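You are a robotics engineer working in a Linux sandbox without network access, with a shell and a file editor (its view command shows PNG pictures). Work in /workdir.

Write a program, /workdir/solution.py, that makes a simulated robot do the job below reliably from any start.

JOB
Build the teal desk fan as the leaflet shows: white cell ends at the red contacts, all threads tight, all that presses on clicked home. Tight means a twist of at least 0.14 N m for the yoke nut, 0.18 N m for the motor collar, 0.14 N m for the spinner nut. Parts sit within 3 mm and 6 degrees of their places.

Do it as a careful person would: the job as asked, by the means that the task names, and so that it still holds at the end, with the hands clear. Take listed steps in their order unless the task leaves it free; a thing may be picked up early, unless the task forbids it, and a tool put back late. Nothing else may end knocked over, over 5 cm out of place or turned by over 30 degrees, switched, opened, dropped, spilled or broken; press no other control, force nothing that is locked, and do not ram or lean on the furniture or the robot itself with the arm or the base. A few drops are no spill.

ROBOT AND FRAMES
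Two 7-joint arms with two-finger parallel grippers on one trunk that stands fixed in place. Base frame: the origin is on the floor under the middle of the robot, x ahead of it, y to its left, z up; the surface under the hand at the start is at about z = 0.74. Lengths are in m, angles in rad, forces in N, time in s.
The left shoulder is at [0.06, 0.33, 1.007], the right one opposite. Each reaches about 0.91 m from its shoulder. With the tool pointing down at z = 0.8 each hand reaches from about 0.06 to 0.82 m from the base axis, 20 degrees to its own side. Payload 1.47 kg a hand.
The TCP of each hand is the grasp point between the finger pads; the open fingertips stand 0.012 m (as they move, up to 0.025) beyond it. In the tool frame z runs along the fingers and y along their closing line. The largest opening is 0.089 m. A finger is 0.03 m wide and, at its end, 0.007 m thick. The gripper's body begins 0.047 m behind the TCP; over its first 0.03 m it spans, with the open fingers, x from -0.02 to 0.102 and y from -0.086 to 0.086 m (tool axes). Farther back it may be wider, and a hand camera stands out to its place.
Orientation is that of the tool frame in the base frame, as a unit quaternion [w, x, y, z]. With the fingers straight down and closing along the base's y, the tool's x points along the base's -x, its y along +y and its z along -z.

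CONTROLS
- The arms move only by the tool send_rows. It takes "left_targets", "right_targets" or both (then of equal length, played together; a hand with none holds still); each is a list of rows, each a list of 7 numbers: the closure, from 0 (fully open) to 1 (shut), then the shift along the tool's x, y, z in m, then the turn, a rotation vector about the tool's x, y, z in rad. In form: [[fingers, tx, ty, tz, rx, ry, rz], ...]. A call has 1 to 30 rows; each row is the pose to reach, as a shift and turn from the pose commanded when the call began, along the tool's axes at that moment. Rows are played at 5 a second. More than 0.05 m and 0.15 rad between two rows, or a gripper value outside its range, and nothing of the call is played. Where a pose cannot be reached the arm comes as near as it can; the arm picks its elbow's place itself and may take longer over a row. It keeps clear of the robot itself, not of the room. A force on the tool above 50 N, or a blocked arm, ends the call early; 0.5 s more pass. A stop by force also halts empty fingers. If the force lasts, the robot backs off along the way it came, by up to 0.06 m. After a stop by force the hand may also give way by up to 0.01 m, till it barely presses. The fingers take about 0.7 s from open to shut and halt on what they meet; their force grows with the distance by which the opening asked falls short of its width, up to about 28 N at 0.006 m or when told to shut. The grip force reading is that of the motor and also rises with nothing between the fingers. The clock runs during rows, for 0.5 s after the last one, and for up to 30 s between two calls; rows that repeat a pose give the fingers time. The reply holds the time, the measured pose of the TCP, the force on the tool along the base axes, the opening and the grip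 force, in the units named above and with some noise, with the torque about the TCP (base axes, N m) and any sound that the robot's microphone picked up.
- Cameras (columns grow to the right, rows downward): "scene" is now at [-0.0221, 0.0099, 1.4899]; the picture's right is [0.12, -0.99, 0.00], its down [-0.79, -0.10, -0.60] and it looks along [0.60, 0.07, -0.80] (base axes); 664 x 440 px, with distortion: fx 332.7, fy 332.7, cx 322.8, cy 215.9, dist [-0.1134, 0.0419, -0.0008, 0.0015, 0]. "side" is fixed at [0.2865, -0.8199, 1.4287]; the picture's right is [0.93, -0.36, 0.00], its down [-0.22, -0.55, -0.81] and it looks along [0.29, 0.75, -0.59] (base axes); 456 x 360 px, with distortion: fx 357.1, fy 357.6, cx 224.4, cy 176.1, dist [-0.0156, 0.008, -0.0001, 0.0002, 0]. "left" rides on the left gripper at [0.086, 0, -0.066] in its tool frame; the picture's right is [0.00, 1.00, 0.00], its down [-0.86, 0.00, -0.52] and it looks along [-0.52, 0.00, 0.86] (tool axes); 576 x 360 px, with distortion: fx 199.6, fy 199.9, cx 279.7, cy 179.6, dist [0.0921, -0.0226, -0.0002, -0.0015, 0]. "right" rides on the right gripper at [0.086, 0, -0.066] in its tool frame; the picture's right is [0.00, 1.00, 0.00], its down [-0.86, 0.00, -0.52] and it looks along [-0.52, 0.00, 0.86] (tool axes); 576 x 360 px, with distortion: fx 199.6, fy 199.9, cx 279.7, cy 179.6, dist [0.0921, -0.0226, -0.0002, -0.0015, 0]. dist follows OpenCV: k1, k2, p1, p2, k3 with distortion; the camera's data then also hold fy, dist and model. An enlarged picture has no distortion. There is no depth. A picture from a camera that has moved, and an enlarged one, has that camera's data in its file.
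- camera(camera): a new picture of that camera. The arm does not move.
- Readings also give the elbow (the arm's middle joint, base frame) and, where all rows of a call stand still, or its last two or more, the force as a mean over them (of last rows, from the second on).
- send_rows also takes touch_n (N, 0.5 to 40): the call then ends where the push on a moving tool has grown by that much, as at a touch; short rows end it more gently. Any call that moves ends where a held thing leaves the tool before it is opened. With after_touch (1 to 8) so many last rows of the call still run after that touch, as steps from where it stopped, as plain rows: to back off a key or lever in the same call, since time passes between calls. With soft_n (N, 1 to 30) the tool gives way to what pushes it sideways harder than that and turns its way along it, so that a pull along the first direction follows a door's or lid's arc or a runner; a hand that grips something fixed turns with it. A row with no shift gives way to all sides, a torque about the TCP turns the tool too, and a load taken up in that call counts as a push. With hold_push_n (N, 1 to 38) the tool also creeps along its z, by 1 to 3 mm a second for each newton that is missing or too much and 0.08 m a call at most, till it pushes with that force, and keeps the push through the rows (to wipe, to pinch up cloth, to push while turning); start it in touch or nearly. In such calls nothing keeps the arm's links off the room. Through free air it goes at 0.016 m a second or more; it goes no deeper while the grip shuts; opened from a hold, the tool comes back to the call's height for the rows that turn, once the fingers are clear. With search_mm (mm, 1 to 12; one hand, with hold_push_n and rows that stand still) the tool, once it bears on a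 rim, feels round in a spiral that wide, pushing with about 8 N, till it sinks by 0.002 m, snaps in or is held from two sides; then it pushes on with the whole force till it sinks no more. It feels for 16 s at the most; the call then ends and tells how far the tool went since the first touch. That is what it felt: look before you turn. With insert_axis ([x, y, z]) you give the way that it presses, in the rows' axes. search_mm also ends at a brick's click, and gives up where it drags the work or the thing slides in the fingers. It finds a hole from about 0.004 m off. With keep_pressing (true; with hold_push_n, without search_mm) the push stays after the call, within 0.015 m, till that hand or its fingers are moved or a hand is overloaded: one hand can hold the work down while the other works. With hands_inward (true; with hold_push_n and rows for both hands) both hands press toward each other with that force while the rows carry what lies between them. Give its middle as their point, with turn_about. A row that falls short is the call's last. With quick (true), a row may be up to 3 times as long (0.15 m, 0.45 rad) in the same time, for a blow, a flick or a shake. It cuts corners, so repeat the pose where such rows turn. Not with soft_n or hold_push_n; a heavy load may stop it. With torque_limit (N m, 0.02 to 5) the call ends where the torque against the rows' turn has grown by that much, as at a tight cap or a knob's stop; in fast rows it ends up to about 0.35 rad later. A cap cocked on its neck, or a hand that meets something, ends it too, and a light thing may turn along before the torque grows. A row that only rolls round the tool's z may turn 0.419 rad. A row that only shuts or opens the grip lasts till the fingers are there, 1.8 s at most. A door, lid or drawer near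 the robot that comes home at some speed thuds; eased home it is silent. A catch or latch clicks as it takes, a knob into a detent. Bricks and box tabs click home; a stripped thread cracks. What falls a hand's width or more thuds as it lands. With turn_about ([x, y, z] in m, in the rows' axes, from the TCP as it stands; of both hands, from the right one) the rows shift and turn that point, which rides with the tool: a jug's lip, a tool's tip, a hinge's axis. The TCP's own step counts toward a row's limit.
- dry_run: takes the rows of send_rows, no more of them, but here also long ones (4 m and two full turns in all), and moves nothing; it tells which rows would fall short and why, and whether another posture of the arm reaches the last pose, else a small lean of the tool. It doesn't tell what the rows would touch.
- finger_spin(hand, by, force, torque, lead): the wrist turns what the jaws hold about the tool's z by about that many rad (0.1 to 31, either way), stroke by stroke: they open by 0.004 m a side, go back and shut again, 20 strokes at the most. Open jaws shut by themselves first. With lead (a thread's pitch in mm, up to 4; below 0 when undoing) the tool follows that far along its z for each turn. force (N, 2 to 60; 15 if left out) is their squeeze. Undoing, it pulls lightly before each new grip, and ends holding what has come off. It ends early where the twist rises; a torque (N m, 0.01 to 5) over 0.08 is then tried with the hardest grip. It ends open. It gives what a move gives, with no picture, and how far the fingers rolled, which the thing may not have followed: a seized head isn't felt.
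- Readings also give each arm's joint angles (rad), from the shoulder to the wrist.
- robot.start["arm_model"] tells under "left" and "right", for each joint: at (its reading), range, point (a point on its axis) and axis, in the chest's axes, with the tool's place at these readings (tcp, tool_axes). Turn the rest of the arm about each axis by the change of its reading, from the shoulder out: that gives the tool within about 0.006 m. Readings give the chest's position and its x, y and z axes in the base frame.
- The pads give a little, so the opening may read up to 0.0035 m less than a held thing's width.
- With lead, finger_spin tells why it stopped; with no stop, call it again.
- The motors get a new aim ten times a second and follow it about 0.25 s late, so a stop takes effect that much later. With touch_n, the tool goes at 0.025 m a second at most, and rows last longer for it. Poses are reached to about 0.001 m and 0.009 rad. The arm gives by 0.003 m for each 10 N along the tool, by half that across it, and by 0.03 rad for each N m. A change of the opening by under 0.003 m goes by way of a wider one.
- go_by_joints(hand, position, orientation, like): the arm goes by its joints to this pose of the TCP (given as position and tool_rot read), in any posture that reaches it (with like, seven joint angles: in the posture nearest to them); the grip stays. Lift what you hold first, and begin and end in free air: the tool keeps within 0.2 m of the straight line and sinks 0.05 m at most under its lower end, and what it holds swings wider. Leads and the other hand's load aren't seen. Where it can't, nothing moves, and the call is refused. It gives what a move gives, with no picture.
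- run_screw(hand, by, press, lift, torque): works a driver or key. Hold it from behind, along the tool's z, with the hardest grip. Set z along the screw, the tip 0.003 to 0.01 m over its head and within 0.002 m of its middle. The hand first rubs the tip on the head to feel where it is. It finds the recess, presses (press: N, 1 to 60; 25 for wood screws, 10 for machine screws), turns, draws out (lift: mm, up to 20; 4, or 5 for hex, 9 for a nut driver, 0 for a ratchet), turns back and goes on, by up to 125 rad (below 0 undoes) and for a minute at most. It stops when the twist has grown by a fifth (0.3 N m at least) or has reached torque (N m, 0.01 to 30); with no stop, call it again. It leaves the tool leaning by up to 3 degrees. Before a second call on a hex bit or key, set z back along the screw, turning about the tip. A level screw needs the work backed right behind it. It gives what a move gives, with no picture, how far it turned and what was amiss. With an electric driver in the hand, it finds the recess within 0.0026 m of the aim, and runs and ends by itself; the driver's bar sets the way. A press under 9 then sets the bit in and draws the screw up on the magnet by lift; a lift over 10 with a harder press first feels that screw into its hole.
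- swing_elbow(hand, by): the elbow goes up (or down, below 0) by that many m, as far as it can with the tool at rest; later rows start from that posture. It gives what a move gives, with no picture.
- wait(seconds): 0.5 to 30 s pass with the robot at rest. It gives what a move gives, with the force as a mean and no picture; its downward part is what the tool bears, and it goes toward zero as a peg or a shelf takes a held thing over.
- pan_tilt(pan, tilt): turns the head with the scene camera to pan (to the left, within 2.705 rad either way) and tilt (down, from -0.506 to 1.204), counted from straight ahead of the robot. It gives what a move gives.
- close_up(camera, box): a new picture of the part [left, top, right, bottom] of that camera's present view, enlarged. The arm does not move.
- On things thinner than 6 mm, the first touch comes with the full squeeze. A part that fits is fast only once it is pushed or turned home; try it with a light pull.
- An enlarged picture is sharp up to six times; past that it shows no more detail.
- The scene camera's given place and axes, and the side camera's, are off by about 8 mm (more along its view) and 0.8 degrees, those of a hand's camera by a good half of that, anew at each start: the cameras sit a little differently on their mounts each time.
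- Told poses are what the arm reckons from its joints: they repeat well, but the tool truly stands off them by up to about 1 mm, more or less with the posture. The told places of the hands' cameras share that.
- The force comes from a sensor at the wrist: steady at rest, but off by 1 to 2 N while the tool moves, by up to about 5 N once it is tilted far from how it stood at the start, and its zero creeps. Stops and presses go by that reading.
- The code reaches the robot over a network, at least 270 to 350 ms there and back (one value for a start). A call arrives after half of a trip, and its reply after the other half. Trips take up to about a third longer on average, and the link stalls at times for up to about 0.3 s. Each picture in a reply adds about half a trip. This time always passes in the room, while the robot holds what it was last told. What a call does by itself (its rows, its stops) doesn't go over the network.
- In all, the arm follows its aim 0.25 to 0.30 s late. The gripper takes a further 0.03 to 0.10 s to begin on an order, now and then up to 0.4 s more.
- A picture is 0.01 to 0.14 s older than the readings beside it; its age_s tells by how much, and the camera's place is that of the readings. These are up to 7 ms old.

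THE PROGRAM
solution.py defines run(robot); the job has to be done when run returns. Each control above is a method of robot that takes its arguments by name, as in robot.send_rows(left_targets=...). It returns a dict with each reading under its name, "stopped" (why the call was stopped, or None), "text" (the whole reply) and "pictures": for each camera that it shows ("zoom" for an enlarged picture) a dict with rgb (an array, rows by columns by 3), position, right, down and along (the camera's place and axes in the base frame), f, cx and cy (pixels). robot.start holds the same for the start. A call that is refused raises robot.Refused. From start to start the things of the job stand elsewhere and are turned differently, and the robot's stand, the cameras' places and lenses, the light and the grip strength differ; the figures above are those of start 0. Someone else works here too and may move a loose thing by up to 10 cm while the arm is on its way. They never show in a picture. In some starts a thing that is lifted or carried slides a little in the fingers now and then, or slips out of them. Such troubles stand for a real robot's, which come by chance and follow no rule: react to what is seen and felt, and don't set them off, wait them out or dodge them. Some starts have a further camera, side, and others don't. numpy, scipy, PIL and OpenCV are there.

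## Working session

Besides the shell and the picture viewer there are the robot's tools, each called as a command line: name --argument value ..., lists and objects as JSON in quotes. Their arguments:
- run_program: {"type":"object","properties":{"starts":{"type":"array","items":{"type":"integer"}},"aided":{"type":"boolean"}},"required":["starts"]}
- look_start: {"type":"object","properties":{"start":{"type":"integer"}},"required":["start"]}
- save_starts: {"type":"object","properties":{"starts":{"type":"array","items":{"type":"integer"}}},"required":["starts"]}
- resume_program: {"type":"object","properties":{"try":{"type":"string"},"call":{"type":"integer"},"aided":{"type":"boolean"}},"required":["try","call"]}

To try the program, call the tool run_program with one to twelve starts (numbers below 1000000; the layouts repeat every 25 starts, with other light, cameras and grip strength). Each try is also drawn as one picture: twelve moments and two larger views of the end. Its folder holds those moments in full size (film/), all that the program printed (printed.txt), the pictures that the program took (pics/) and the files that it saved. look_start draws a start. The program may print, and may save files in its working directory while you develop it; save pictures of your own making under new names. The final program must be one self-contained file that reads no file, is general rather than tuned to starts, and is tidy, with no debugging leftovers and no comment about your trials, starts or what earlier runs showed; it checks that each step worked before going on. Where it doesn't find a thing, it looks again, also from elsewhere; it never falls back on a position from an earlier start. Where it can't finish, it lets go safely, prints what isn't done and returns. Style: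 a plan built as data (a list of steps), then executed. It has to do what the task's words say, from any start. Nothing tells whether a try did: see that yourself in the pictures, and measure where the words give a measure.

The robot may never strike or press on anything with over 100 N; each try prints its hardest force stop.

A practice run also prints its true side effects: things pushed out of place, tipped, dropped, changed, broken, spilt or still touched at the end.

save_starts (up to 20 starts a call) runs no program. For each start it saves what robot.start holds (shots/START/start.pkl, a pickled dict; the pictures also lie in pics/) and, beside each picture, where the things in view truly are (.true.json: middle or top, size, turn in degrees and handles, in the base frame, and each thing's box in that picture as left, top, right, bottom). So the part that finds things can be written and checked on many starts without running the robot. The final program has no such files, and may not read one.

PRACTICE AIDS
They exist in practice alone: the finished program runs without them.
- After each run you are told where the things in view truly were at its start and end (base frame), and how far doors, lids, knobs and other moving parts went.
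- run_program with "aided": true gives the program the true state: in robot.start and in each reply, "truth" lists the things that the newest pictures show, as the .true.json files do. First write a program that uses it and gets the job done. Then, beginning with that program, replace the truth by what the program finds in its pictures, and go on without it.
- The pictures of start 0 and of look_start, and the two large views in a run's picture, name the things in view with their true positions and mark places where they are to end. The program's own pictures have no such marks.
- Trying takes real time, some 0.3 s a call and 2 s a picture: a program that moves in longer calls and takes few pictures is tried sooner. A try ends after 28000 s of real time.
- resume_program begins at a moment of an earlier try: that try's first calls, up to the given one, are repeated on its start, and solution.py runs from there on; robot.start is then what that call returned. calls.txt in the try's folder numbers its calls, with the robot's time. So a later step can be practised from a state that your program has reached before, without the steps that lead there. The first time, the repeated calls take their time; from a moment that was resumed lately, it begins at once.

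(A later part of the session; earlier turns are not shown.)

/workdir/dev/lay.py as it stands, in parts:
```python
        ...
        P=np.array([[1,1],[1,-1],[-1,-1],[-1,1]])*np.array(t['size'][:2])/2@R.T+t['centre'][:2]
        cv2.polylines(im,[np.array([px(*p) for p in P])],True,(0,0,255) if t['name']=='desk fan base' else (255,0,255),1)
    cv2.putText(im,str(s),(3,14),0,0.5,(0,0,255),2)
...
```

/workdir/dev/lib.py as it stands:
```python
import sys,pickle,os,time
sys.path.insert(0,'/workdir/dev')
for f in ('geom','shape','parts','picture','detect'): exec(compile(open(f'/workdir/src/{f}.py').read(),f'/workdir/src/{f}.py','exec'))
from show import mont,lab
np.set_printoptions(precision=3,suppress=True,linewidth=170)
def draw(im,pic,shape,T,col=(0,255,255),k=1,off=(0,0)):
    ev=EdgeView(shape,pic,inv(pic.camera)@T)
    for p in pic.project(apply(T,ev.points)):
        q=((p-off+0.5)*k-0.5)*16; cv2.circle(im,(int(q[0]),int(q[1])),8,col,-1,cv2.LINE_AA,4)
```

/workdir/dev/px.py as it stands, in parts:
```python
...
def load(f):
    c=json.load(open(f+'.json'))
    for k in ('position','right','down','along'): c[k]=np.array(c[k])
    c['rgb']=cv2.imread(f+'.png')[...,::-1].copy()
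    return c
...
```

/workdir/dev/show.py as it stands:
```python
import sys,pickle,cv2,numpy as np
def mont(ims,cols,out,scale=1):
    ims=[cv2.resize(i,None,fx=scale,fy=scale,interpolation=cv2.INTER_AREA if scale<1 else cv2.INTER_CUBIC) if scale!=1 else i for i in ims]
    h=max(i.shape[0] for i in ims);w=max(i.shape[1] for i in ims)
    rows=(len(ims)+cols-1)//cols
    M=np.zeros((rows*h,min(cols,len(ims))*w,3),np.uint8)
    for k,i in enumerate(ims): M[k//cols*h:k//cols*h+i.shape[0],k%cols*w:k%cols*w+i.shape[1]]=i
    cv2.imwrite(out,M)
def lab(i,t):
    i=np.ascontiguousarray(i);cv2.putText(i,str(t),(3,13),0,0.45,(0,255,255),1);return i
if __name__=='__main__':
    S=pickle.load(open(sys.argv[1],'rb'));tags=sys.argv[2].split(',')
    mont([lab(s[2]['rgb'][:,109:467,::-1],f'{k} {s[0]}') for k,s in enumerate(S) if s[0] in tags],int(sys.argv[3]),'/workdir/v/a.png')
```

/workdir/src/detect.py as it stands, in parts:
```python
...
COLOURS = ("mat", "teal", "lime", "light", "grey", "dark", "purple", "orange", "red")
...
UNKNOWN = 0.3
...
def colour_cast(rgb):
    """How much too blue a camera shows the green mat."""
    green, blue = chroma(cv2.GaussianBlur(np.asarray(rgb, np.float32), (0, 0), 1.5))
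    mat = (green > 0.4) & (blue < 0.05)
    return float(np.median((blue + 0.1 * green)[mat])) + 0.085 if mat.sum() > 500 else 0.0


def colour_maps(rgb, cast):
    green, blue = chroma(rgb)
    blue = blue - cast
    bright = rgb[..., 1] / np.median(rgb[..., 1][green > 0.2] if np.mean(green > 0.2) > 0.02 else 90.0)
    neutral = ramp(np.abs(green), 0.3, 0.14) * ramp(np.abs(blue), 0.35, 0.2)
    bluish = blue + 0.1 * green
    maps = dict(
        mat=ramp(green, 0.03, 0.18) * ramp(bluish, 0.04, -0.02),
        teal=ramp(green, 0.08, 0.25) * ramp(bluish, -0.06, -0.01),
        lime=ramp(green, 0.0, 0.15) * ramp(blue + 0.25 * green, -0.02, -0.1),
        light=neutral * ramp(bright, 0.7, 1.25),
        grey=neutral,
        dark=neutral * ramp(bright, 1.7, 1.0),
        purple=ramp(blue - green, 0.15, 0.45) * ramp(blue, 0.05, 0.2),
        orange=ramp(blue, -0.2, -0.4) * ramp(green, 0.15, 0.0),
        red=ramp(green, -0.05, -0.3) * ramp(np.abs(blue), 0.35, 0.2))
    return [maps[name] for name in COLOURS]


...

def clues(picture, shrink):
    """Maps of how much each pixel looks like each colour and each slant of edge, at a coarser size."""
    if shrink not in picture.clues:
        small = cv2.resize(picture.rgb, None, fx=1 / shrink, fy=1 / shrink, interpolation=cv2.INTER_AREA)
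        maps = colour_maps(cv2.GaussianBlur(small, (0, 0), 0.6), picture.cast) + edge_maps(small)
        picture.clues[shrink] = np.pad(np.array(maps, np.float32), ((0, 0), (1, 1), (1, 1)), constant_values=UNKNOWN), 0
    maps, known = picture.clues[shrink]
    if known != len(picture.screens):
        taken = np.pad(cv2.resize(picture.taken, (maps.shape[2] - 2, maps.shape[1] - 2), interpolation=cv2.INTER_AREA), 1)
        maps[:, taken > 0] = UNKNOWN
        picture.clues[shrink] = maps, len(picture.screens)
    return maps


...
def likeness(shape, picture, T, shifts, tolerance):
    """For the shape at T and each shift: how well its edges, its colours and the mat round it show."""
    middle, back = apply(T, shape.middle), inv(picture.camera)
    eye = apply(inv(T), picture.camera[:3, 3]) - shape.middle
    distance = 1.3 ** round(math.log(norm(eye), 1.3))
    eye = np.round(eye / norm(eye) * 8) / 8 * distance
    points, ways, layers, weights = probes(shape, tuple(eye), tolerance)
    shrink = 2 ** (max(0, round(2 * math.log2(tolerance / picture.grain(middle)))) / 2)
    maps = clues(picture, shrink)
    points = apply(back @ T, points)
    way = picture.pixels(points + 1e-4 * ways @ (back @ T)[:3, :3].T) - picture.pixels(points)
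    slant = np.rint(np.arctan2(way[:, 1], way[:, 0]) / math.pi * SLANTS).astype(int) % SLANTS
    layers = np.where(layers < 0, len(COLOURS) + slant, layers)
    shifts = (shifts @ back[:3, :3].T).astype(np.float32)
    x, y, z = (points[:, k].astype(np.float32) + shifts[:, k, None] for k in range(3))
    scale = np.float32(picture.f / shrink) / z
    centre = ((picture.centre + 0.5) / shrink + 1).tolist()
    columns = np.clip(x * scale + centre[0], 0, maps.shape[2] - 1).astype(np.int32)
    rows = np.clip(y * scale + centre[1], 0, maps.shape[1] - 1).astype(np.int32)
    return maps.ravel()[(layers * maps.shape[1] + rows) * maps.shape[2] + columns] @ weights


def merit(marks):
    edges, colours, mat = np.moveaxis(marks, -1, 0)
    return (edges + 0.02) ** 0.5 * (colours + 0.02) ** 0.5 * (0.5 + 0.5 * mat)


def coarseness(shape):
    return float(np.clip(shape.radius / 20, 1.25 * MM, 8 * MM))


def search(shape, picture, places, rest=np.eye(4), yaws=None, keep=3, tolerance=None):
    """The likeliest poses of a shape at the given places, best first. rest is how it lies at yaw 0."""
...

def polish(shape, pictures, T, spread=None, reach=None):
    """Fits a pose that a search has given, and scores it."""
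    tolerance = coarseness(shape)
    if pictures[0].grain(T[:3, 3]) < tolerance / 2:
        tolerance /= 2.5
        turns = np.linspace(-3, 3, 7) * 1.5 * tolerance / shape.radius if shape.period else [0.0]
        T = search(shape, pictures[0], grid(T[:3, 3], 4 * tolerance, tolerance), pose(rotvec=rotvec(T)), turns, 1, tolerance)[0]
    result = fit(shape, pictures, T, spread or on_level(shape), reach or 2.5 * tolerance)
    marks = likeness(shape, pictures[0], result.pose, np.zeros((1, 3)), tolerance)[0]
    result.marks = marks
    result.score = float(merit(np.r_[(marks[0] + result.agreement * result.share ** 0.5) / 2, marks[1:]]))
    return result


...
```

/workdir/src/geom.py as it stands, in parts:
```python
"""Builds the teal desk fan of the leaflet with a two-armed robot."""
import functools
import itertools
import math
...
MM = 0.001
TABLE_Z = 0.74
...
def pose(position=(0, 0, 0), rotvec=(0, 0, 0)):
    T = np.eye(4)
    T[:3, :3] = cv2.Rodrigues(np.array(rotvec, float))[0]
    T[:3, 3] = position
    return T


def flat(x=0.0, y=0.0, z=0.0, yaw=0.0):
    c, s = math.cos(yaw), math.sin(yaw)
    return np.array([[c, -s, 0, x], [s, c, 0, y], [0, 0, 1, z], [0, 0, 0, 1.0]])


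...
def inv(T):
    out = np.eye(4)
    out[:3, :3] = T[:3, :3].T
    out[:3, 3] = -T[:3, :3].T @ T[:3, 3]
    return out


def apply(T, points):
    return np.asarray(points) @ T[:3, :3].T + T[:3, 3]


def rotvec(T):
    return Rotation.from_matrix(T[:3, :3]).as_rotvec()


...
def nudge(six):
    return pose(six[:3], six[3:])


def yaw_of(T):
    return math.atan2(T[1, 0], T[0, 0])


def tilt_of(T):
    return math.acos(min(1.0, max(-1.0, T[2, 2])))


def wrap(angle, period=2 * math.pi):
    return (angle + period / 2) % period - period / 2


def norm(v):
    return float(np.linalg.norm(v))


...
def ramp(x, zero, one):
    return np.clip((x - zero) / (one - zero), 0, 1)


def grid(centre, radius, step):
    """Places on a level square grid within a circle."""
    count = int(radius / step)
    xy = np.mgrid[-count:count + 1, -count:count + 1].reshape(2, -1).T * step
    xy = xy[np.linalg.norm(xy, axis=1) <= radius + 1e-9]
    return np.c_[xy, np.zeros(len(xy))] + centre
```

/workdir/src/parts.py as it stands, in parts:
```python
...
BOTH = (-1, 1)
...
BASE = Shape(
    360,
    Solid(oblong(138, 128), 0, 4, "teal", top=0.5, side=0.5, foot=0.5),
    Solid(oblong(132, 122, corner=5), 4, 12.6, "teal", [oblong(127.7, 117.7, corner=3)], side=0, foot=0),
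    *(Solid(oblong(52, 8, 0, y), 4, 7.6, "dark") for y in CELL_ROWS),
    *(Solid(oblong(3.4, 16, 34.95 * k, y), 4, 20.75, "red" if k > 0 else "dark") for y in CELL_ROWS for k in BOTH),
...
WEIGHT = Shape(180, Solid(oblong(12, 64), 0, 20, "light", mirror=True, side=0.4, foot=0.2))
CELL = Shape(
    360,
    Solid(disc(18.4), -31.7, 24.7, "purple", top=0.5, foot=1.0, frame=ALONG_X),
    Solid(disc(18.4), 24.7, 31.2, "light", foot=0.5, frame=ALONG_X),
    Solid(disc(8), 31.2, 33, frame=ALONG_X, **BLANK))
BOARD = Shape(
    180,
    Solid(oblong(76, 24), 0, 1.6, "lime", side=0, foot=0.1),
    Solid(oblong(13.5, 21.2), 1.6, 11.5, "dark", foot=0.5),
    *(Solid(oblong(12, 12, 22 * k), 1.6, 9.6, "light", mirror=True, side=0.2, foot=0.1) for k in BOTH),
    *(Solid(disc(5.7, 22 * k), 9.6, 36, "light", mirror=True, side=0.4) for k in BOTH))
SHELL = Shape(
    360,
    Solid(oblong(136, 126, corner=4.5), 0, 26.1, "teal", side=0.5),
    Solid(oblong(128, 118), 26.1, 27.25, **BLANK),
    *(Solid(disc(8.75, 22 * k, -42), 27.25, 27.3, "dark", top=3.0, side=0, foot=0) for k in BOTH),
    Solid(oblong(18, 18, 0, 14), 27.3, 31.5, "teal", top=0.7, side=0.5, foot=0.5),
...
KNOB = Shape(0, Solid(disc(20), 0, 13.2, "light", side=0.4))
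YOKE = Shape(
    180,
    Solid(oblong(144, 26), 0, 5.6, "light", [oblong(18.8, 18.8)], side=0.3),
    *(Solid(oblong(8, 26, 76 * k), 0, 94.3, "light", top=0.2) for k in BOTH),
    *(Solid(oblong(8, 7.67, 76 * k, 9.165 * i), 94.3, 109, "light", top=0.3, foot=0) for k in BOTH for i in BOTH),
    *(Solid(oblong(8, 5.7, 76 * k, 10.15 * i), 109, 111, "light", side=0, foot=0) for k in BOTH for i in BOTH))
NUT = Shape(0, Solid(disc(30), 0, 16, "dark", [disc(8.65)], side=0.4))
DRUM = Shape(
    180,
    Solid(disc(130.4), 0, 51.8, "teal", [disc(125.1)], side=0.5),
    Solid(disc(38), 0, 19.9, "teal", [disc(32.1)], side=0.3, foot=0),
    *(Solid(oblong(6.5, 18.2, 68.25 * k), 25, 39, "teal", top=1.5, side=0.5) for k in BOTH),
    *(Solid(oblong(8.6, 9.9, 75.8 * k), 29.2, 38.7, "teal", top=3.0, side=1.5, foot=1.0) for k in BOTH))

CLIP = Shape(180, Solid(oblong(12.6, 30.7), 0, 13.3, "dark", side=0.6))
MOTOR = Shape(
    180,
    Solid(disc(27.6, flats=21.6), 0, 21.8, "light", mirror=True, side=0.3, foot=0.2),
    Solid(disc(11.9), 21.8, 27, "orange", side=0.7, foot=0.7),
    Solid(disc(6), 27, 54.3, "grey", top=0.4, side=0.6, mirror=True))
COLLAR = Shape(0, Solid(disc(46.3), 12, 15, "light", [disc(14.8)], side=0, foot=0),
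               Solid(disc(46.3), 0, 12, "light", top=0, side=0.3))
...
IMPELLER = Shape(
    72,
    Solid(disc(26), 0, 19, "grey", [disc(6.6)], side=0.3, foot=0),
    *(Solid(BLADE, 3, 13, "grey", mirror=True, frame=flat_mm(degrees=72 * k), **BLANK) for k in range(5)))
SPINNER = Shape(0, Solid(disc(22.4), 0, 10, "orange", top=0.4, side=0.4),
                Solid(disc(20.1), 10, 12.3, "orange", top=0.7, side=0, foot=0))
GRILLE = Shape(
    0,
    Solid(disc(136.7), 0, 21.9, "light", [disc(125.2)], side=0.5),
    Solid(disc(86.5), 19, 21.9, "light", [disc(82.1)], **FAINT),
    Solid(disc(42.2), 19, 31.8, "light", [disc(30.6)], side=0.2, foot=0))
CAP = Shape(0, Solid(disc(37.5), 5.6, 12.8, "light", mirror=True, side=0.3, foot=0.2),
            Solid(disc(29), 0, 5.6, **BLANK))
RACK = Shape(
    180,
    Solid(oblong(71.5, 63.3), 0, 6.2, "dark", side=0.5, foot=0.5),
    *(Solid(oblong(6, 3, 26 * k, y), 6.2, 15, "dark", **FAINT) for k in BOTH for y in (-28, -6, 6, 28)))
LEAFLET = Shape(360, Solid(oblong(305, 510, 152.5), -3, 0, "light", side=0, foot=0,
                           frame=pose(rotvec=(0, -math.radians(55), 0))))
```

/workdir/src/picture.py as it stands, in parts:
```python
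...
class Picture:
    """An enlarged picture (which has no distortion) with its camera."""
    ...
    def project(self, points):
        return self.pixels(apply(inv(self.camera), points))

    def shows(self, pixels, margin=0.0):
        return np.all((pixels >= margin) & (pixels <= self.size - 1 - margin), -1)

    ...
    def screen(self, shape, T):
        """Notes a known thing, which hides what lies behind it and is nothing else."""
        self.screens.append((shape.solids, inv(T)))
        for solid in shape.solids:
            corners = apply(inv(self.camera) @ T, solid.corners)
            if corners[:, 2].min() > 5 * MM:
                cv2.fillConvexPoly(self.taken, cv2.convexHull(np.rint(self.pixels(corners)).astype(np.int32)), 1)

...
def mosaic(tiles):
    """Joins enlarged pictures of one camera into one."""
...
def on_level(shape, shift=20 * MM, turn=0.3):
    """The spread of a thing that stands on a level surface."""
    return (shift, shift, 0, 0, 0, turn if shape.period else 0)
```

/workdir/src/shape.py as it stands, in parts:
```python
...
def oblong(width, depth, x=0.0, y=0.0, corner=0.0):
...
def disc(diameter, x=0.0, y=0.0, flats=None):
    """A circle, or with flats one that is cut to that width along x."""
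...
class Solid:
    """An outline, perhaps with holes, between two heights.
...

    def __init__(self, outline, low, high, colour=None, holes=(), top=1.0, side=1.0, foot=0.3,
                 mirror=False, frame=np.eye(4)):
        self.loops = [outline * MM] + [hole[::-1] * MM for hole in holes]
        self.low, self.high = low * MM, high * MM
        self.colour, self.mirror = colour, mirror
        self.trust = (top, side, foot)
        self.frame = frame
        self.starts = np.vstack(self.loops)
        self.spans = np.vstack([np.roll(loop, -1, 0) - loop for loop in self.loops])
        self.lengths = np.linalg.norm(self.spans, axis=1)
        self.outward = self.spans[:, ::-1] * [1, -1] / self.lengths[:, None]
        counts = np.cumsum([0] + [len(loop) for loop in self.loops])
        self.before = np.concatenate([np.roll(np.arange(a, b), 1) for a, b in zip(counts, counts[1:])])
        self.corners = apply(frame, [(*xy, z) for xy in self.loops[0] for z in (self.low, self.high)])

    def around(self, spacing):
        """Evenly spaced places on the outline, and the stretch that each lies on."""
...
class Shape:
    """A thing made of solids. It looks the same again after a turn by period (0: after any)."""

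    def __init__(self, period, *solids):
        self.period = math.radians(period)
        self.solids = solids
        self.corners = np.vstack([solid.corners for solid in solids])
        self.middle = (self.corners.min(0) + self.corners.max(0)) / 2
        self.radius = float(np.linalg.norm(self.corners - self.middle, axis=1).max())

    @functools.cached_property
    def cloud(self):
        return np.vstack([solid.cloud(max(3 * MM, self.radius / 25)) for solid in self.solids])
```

```bash
cd /workdir/src; python - <<'E'
s=open('parts.py').read()
s+='''
BENCH = Shape(180, Solid(oblong(845, 1222), -1, 0, "mat", side=0, foot=0))
'''
s=s.replace('''    Solid(disc(38), 0, 19.9, "teal", [disc(32.1)], side=0.3, foot=0),
''','''    Solid(disc(38), 0, 19.9, "teal", [disc(32.1)], side=0.3, foot=0),
    *(Solid(oblong(3, 16, 12.8 * k), 3, 19.9, "teal", top=0.7, side=0, foot=0) for k in BOTH),
''')
open('parts.py','w').write(s)
s=open('shape.py').read()
s=s.replace('''        self.corners = apply(frame, [(*xy, z) for xy in self.loops[0] for z in (self.low, self.high)])
''','''        self.corners = apply(frame, [(*xy, z) for xy in self.loops[0] for z in (self.low, self.high)])
        self.centred = np.ptp(np.linalg.norm(self.corners[:, :2], axis=1)) < 1e-6 and len(outline) > 20
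''')
s=s.replace('''    def __init__(self, outline, low, high, colour=None, holes=(), top=1.0, side=1.0, foot=0.3,
                 mirror=False, frame=np.eye(4)):''','''    def __init__(self, outline, low, high, colour=None, holes=(), top=1.0, side=1.0, foot=0.3,
                 mirror=False, frame=np.eye(4)):''')
s+='''
    @functools.cached_property
    def key(self):
        """The same shape with only those edges trusted that tell how it is turned."""
        solids = [copy.copy(solid) for solid in self.solids]
        for solid in solids:
            if solid.centred:
                solid.trust, solid.colour = (0, 0, 0), None
        return Shape(math.degrees(self.period), *solids)
'''
open('shape.py','w').write(s)
s=open('geom.py').read()
s=s.replace('import functools\n','import copy\nimport functools\n')
open('geom.py','w').write(s)
s=open('detect.py').read()
s=s.replace("dark=neutral * ramp(bright, 1.7, 1.0)","dark=neutral * ramp(bright, 2.2, 1.1)")
s=s.replace("mat=ramp(green, 0.03, 0.18) * ramp(bluish, 0.04, -0.02)","mat=np.maximum(ramp(green, 0.0, 0.15) * ramp(bluish, 0.04, -0.02), UNKNOWN)")
a=s.index('def polish')
s=s[:a]+'''def polish(shape, pictures, T, spread=None):
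    """Fits a pose that a search has given, and scores it."""
    picture, tolerance = pictures[0], coarseness(shape)
    if picture.grain(T[:3, 3]) < tolerance / 2:
        tolerance = max(tolerance / 2.5, 0.7 * MM)
        turns = np.linspace(-3, 3, 7) * 1.5 * tolerance / shape.radius if shape.period else [0.0]
        T = search(shape, picture, grid(T[:3, 3], 4 * tolerance, tolerance), pose(rotvec=rotvec(T)), turns, 1, tolerance)[0]
    result = fit(shape, pictures, T, spread or on_level(shape), 2.5 * tolerance)
    if shape is DRUM and tilt_of(T) < 0.1:
        T = search(shape.key, picture, result.pose[None, :3, 3], keep=1, tolerance=tolerance)[0]
        result = fit(shape, pictures, T, spread or on_level(shape), 2 * tolerance)
    result.score = score(shape, picture, result)
    return result


def score(shape, picture, result):
    tolerance = max(coarseness(shape) / 2.5, 0.7 * MM, picture.grain(result.pose[:3, 3]))
    marks = likeness(shape, picture, result.pose, np.zeros((1, 3)), tolerance)[0]
    result.marks = marks
    return float(merit(np.r_[(marks[0] + result.agreement * result.share ** 0.5) / 2, marks[1:]]))


def promising(shape, picture, places, rest=np.eye(4)):
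    """Those places at which the picture shows some edges and enough of the shape's main colour."""
    grain = picture.grain(places.mean(0))
    shrink = shrinkage(coarseness(shape), grain)
    maps = clues(picture, shrink)
    width = 1 + 2 * int(0.8 * shape.radius / grain / shrink)
    pixels = picture.project(places + apply(rest, shape.middle))
    worth = picture.shows(pixels)
    for layer, least in ((maps[COLOURS.index(shape.solids[0].colour)], 0.06), (maps[len(COLOURS):].max(0) ** 3, 0.04)):
        amount = cv2.blur(np.where(layer > UNKNOWN + 0.01, layer, 0), (width, width))
        columns, rows = np.clip((pixels + 0.5) / shrink + 1, 0, np.array(amount.shape[::-1]) - 1).astype(int).T
        worth &= amount[rows, columns] > least
    return places[worth]


def sightings(shape, picture, places, rest=np.eye(4), keep=4):
    """Scored fits of a shape at the most likely of the given places, best first."""
    places = promising(shape, picture, places, rest)
    poses = search(shape, picture, places, rest, keep=keep) if len(places) else []
    return sorted((polish(shape, [picture], T) for T in poses), key=lambda result: -result.score)
'''
s=s.replace('''    shrink = 2 ** (max(0, round(2 * math.log2(tolerance / picture.grain(middle)))) / 2)
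''','''    shrink = shrinkage(tolerance, picture.grain(middle))
''')
s=s.replace('''def clues(picture, shrink):''','''def shrinkage(tolerance, grain):
    return 2 ** (max(0, round(2 * math.log2(tolerance / grain))) / 2)


def clues(picture, shrink):''')
open('detect.py','w').write(s)
E
cat > ../dev/tdet.py <<'E'
from lib import *
BIG=[('base',BASE,'desk fan base'),('shell',SHELL,'base shell'),('drum',DRUM,'fan drum'),('grille',GRILLE,None),('yoke',YOKE,'fan yoke'),('impeller',IMPELLER,'desk fan impeller'),('cell',CELL,'fan cell'),('cell',CELL,'fan cell'),('rack',RACK,None)]
SMALL=[('board',BOARD,'dial board'),('collar',COLLAR,None),('motor',MOTOR,'fan motor'),('spinner',SPINNER,None),('nut',NUT,'yoke nut'),('knob',KNOB,'control knob'),('knob',KNOB,'control knob'),('cap',CAP,None),('weight',WEIGHT,'steel weight'),('weight',WEIGHT,'steel weight'),('clip',CLIP,'pivot clip'),('clip',CLIP,'pivot clip')]
run=sys.argv[1]
for s in map(int,sys.argv[2:]):
    V=pickle.load(open(f'../runs/{run}_start{s}/V.pkl','rb')); t=time.time()
    cast=colour_cast(V['full']['rgb'])
    w=Picture(V['wide'],cast=cast)
    T=search(LEAFLET,w,grid((0.85,0,TABLE_Z),0.25,0.01),yaws=[-0.04,0,0.04],keep=1)[0]
    lf=fit(LEAFLET,[w],T,on_level(LEAFLET),0.02); w.screen(LEAFLET,lf.pose)
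    T=search(BENCH,w,grid(apply(lf.pose,[-0.21,0,0]),0.1,0.01),yaws=[-0.02,0,0.02],keep=1)[0]
    bf=fit(BENCH,[w],T,on_level(BENCH),0.02)
    pic=Picture(mosaic(V['zooms']),cast=cast); im=pic.rgb[...,::-1].astype(np.uint8).copy()
    draw(im,pic,LEAFLET,lf.pose);draw(im,pic,BENCH,bf.pose); pic.screen(LEAFLET,lf.pose)
    out=f'start {s} cast {cast:.2f} leaf {lf.agreement:.2f} {(inv(bf.pose)@lf.pose)[:2,3]} bench {bf.agreement:.2f} {bf.pose[:2,3]} {math.degrees(yaw_of(bf.pose)):.1f}\n   '
    def places(shape):
        step=1.5*coarseness(shape); xy=np.mgrid[-0.39:0.36:step,-0.57:0.57:step].reshape(2,-1).T
        return apply(bf.pose,np.c_[xy,np.zeros(len(xy))])
    errs=[]
    def take(name,shape,tn,f):
        global out
        draw(im,pic,shape,f.pose); cv2.putText(im,f'{name} {f.score:.2f}',tuple(int(x) for x in pic.project(f.pose[:3,3])+(8,18)),0,0.4,(255,0,255),1)
        pic.screen(shape,f.pose); e=''
        tr=[x for x in V['truth'] if x['name']==tn]
        if tr:
            x=min(tr,key=lambda x:norm(x['centre'][:2]-f.pose[:2,3])); d=(f.pose[:2,3]-x['centre'][:2])*1000; a=math.degrees(wrap(yaw_of(f.pose)-math.radians(x['yaw']),shape.period or 1e-9))
            if (norm(d-np.median(errs,0))>12 if errs else 0) or (abs(a)>6 and name!='impeller'): e=f' ERR{d.round()},{a:.0f}'
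            errs.append(d)
        out+=f'{name} {f.score:.2f}{e} '
    for name,shape,tn in BIG:
        take(name,shape,tn,sightings(shape,pic,places(shape))[0])
    cands={shape:sightings(shape,pic,places(shape),keep=6) for shape in {x[1] for x in SMALL}}
    left=list(SMALL)
    while left:
        for shape in {x[1] for x in left}:
            for f in cands[shape]: f.score=score(shape,pic,f)
        item,f=max(((x,f) for x in left for f in cands[x[1]]),key=lambda z:z[1].score)
        take(*item,f); left.remove(item)
    rest=max((score(sh,pic,f),[x[0] for x in SMALL if x[1] is sh][0]) for sh in cands for f in cands[sh])
    print(out,'| rest',round(rest[0],2),rest[1],'t',round(time.time()-t))
    cv2.imwrite(f'/workdir/v/det{s}.png',im)
E
cd ../dev; (python tdet.py 007 0 1 2 4 5 6 > /tmp/a.txt &  python tdet.py 007 7 8 9 10 11 12 > /tmp/b.txt; wait); cat /tmp/a.txt /tmp/b.txt
```

```text
start 0 cast -0.10 leaf 0.81 [0.204 0.04 ] bench 0.62 [ 0.624 -0.014] -0.3
   base 0.85 shell 0.78 drum 0.74 ERR[8. 7.],67 grille 0.87 yoke 0.87 impeller 0.84 cell 0.72 cell 0.52 ERR[11.  7.],10 rack 0.72 weight 0.97 knob 0.97 weight 0.95 knob 0.95 spinner 0.94 nut 0.91 collar 0.91 clip 0.89 board 0.87 motor 0.82 ERR[ 3. 14.],6 cap 0.75 clip 0.45  | rest 0.62 cap t 25
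start 1 cast -0.06 leaf 0.88 [0.222 0.01 ] bench 0.66 [ 0.607 -0.03 ] 0.1
   base 0.87 shell 0.70 drum 0.74 grille 0.75 yoke 0.91 impeller 0.83 cell 0.82 cell 0.81 rack 0.95 weight 1.00 weight 1.00 cap 0.99 spinner 0.94 knob 0.93 knob 0.92 clip 0.91 board 0.91 nut 0.91 collar 0.90 motor 0.89 clip 0.87  | rest 0.46 weight t 10
start 2 cast 0.01 leaf 0.65 [ 0.24  -0.012] bench 0.57 [0.607 0.114] 1.0
   base 0.77 shell 0.79 drum 0.73 grille 0.86 yoke 0.89 impeller 0.81 cell 0.85 cell 0.57 rack 0.78 cap 0.99 knob 0.96 weight 0.96 collar 0.96 knob 0.95 spinner 0.95 motor 0.95 board 0.94 nut 0.92 clip 0.89 clip 0.87 weight 0.78  | rest 0.53 nut t 9
start 4 cast -0.07 leaf 0.76 [0.214 0.003] bench 0.60 [0.591 0.001] 1.2
   base 0.89 shell 0.78 drum 0.86 grille 0.71 yoke 0.89 impeller 0.82 cell 0.95 cell 0.71 rack 0.75 weight 1.00 weight 0.99 cap 0.96 knob 0.96 spinner 0.95 nut 0.93 motor 0.92 ERR[-26.  15.],10 knob 0.91 clip 0.91 clip 0.90 collar 0.84 board 0.32 ERR[  3. 961.],81  | rest 0.65 clip t 10
start 5 cast 0.03 leaf 0.83 [ 0.208 -0.013] bench 0.67 [ 0.607 -0.028] 0.3
   base 0.76 shell 0.73 drum 0.84 grille 0.77 yoke 0.91 impeller 0.82 cell 0.85 cell 0.69 rack 0.74 knob 0.98 weight 0.98 collar 0.96 weight 0.95 knob 0.91 nut 0.88 board 0.87 cap 0.86 clip 0.83 motor 0.82 clip 0.80 spinner 0.77  | rest 0.46 weight t 8
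start 6 cast -0.08 leaf 0.91 [0.223 0.046] bench 0.60 [0.608 0.06 ] 0.0
   base 0.83 shell 0.82 drum 0.79 grille 0.82 yoke 0.90 impeller 0.83 cell 0.88 cell 0.63 rack 0.80 weight 1.00 weight 0.96 spinner 0.96 cap 0.95 knob 0.95 knob 0.94 collar 0.93 motor 0.93 board 0.91 nut 0.88 clip 0.88 clip 0.88  | rest 0.47 weight t 8
start 7 cast -0.05 leaf 0.56 [0.212 0.007] bench 0.52 [ 0.615 -0.025] -0.2
   base 0.83 shell 0.75 drum 0.63 grille 0.72 yoke 0.84 impeller 0.75 ERR[ 107. -615.],10 cell 0.85 cell 0.87 rack 0.84 weight 0.97 knob 0.96 weight 0.95 board 0.91 cap 0.90 knob 0.90 clip 0.86 collar 0.86 spinner 0.83 clip 0.80 nut 0.59 ERR[  8. 672.],0 motor 0.55 ERR[-119.  -47.],9  | rest 0.61 cap t 27
start 8 cast -0.03 leaf 0.71 [0.236 0.012] bench 0.58 [ 0.668 -0.128] -0.5
   base 0.83 shell 0.83 drum 0.75 grille 0.86 yoke 0.92 impeller 0.83 cell 0.91 cell 0.75 rack 0.95 weight 0.99 knob 0.97 knob 0.95 motor 0.92 clip 0.89 collar 0.88 cap 0.87 weight 0.87 nut 0.85 clip 0.80 board 0.71 spinner 0.66  | rest 0.57 nut t 11
start 9 cast -0.05 leaf 0.64 [0.244 0.053] bench 0.59 [ 0.604 -0.068] -1.2
   base 0.83 shell 0.68 drum 0.79 grille 0.72 yoke 0.90 ERR[ -3. -13.],-3 impeller 0.90 ERR[10.  9.],15 cell 0.89 cell 0.72 ERR[-1. -6.],-9 rack 0.82 weight 0.99 weight 0.98 cap 0.96 knob 0.95 collar 0.94 spinner 0.94 motor 0.94 knob 0.94 board 0.93 clip 0.91 nut 0.90 clip 0.87  | rest 0.46 weight t 10
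start 10 cast 0.02 leaf 0.64 [0.242 0.018] bench 0.55 [ 0.61  -0.046] 0.0
   base 0.82 shell 0.80 drum 0.70 grille 0.80 yoke 0.86 ERR[ 11. -24.],1 impeller 0.75 ERR[  38. -861.],14 cell 0.74 cell 0.70 rack 0.74 weight 0.99 weight 0.99 cap 0.94 knob 0.91 nut 0.90 spinner 0.90 knob 0.90 collar 0.89 clip 0.86 clip 0.82 motor 0.78 board 0.39 ERR[40. 23.],32  | rest 0.7 cap t 11
start 11 cast -0.03 leaf 0.86 [ 0.229 -0.004] bench 0.55 [0.629 0.091] 0.5
   base 0.82 shell 0.83 drum 0.84 grille 0.86 yoke 0.92 impeller 0.82 cell 0.93 cell 0.89 rack 0.95 cap 0.98 weight 0.98 weight 0.97 knob 0.97 spinner 0.96 knob 0.96 collar 0.92 board 0.91 motor 0.89 clip 0.86 nut 0.85 clip 0.80  | rest 0.67 clip t 11
start 12 cast -0.01 leaf 0.90 [ 0.223 -0.038] bench 0.68 [ 0.616 -0.05 ] -0.8
   base 0.87 shell 0.78 drum 0.77 grille 0.85 yoke 0.91 impeller 0.84 cell 0.91 cell 0.84 rack 0.95 weight 0.99 weight 0.99 knob 0.97 spinner 0.97 motor 0.93 collar 0.93 knob 0.93 board 0.93 nut 0.91 clip 0.88 clip 0.87 cap 0.56  | rest 0.5 nut t 5
```

```bash
cd /workdir/dev; python - <<'E'
from lib import *
mont([cv2.imread(f'/workdir/v/det{s}.png')[0:430,300:1400] for s in (7,10,12,0)],2,'/workdir/v/a.png',0.9)
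S=pickle.load(open('../runs/005_start3/S.pkl','rb'))
mont([lab(S[k][2]['rgb'][:,109:467,::-1],k) for k in (36,37,38,39)],2,'/workdir/v/b.png',2)
E
```

```text
(no output)
```

View /workdir/v/a.png

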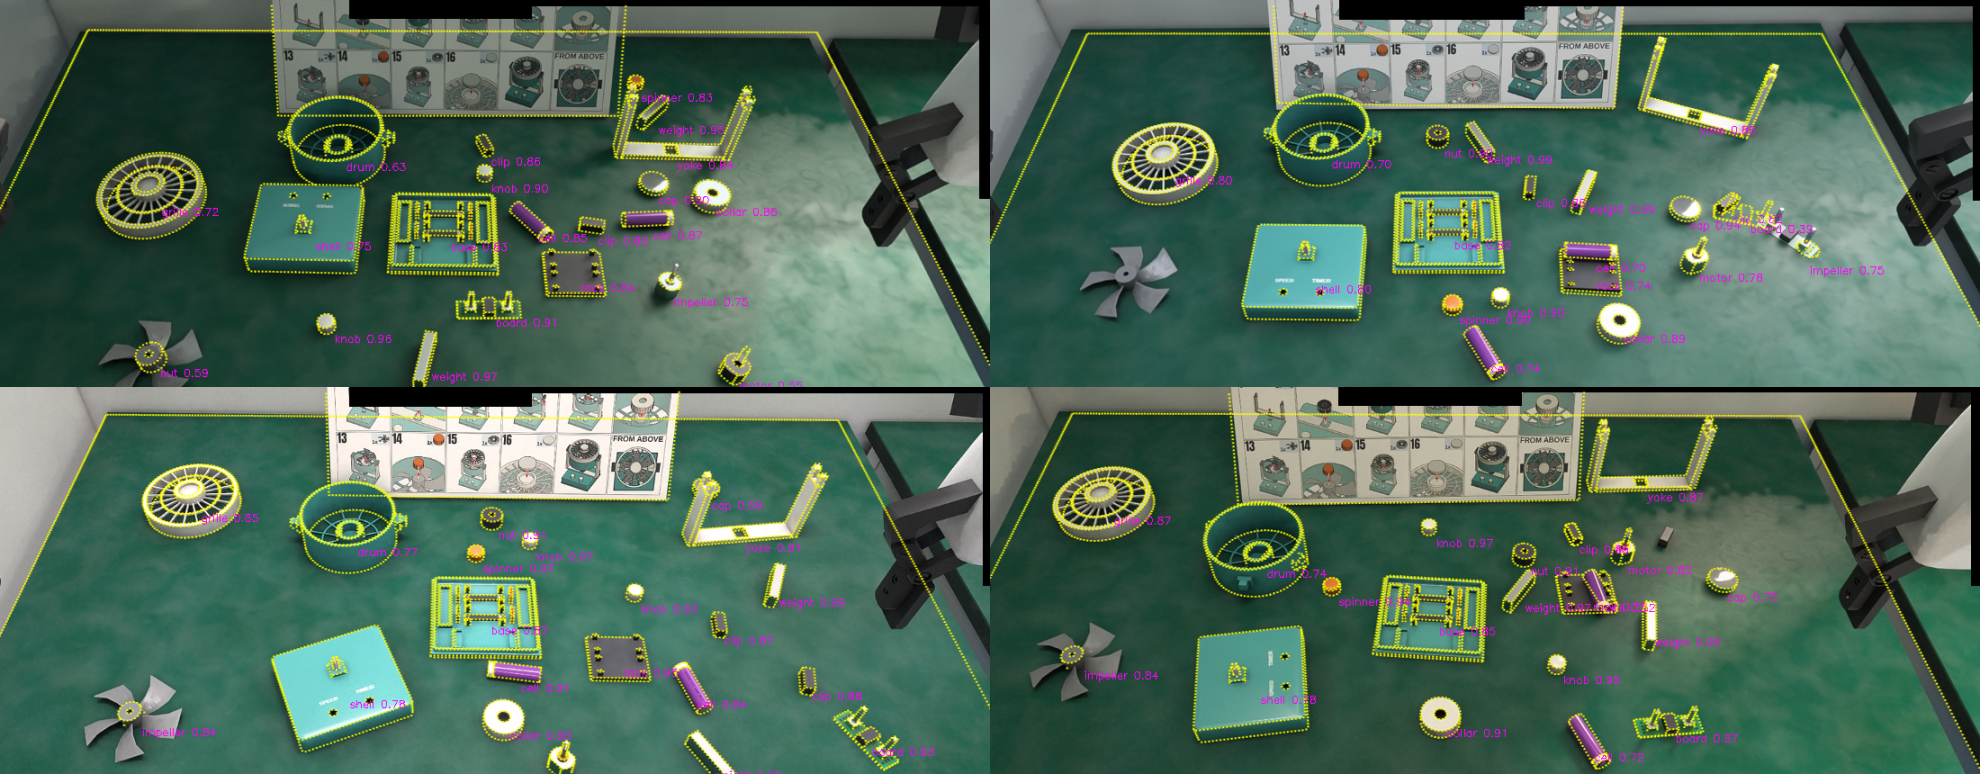

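View /workdir/v/b.png

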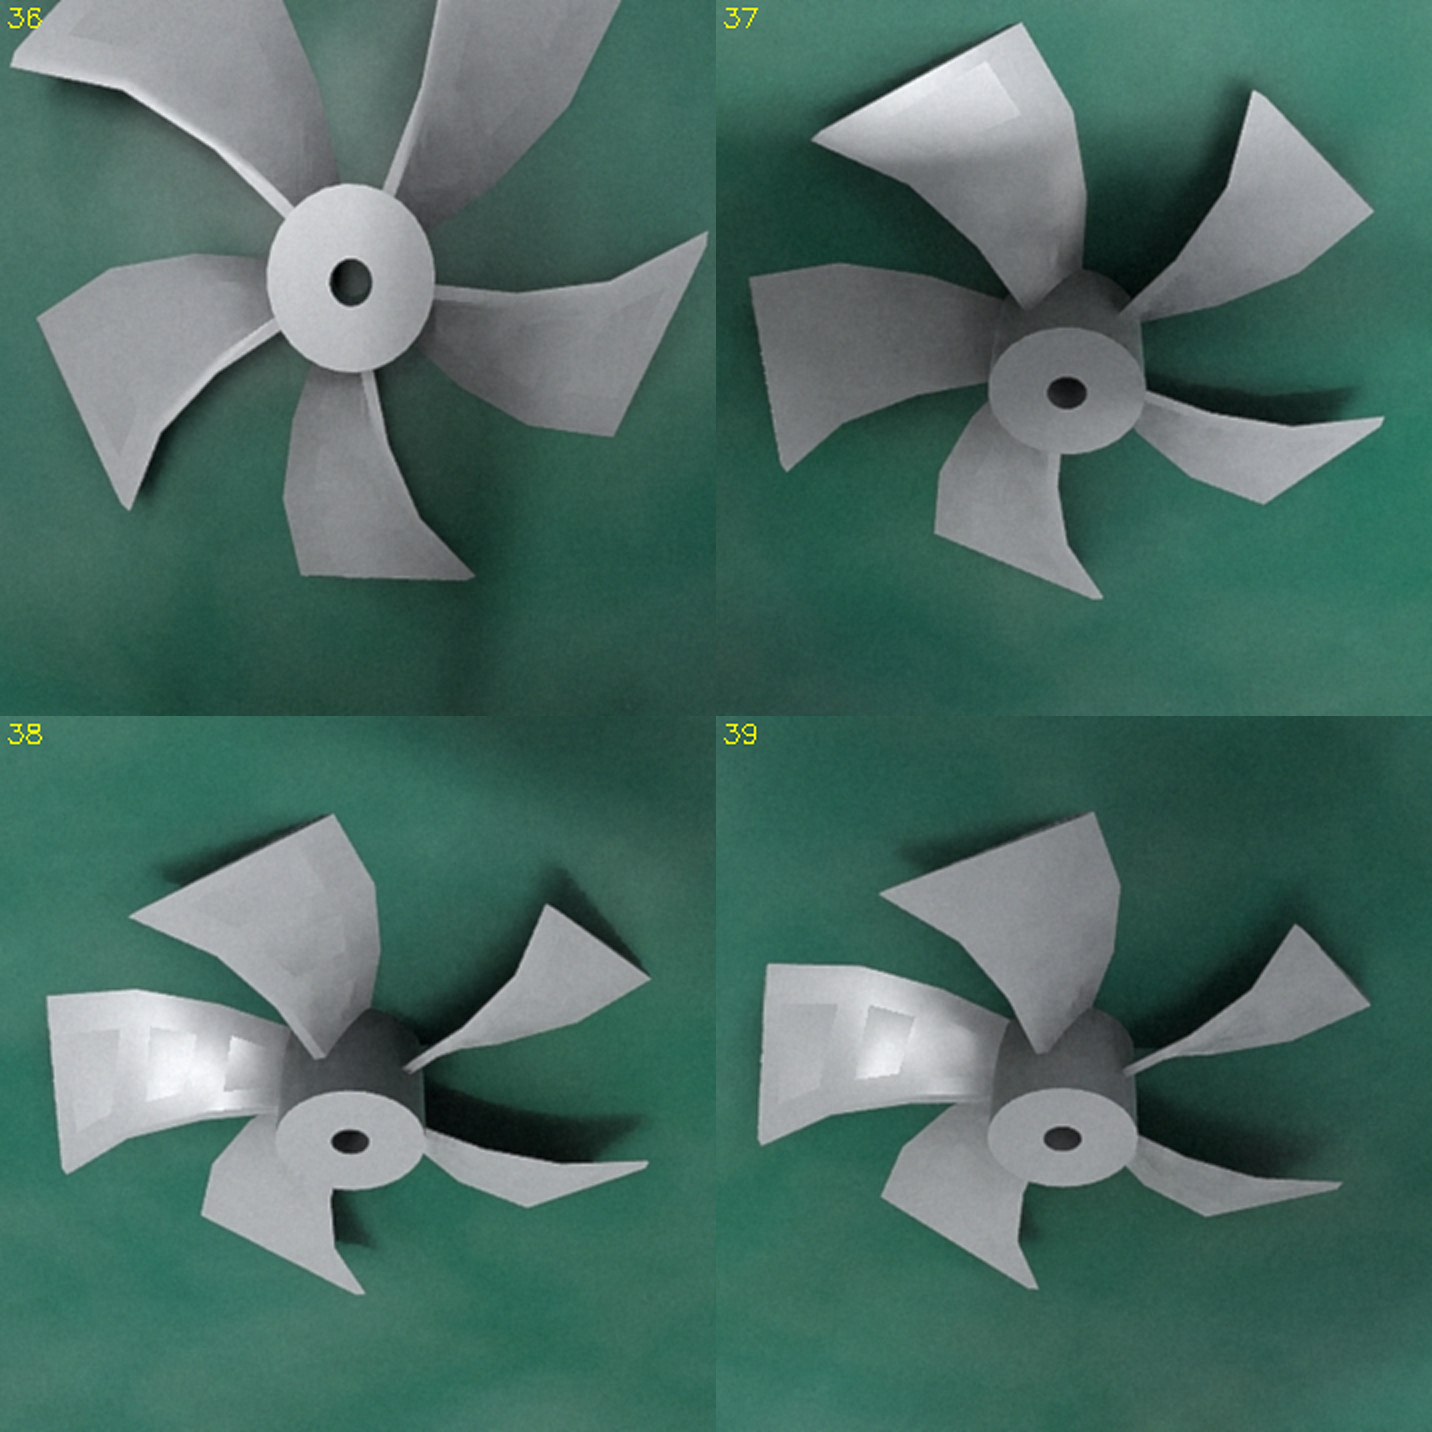

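```bash
cd /workdir/dev; python - <<'E'
from lib import *
from scipy.optimize import least_squares
S=pickle.load(open('../runs/005_start3/S.pkl','rb')); cal=pickle.load(open('cal3.pkl','rb'))
p=Picture(S[37][2],nudge(cal[S[37][1]]))
px=lambda x,y:np.array([(x-716+.5)/2-.5+109,(y+.5)/2-.5])
def on(px,z):
    r=p.camera[:3,:3]@np.r_[(np.array(px)-p.centre)/p.f,1]; return p.camera[:3,3]+r*(z-p.camera[2,3])/r[2]
c=on(px(1067,392),0.759); c[2]=0.74
B=[[(1024,306),(977,247),(912,187),(812,139),(1022,22),(1073,110),(1086,195),(1083,268)],
[(1123,308),(1183,248),(1226,187),(1254,89),(1373,211),(1297,273),(1220,302),(1143,321)],
[(1146,390),(1213,413),(1293,426),(1385,417),(1263,504),(1192,477),None,None],
[None,(1058,487),(1067,543),(1103,598),(934,532),(940,472),None,None],
[None,(917,395),(841,424),(786,472),(749,277),(840,263),(926,276),(1005,299)]]
out=[]
for j in range(8):
    obs=[(k,px(*b[j])) for k,b in enumerate(B) if b[j]]
    r=least_squares(lambda x:np.concatenate([p.project(apply(flat(*c,-k*2*math.pi/5),x*MM))-o for k,o in obs]),(on(obs[0][1],0.75)-c)/MM)
    out.append(r.x); print(r.x,round(r.cost,2),np.hypot(*r.x[:2]))
out=np.array(out); a=math.atan2(*(out[3]+out[4])[1::-1]); print(apply(flat(yaw=-a),out).round(1).tolist())
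E
```

```text
[12.206  7.631 11.06 ] 2.36 14.395368416129038
[23.685 14.819 10.711] 14.79 27.939395427912054
[34.095 24.371 11.345] 2.69 41.90958338740067
[41.873 38.722 11.28 ] 0.35 57.03284470851118
[56.502  6.806  0.2  ] 0.39 56.91083792781804
[41.986 -0.933  0.346] 0.74 41.99621542348776
[27.182 -2.947  0.193] 0.65 27.34091724504511
[12.901 -2.574  0.063] 0.88 13.154953545952626
[[14.3, 1.8, 11.1], [27.7, 3.5, 10.7], [41.2, 7.8, 11.3], [54.3, 17.6, 11.3], [54.1, -17.6, 0.2], [37.7, -18.5, 0.3], [23.4, -14.1, 0.2], [10.6, -7.8, 0.1]]
```

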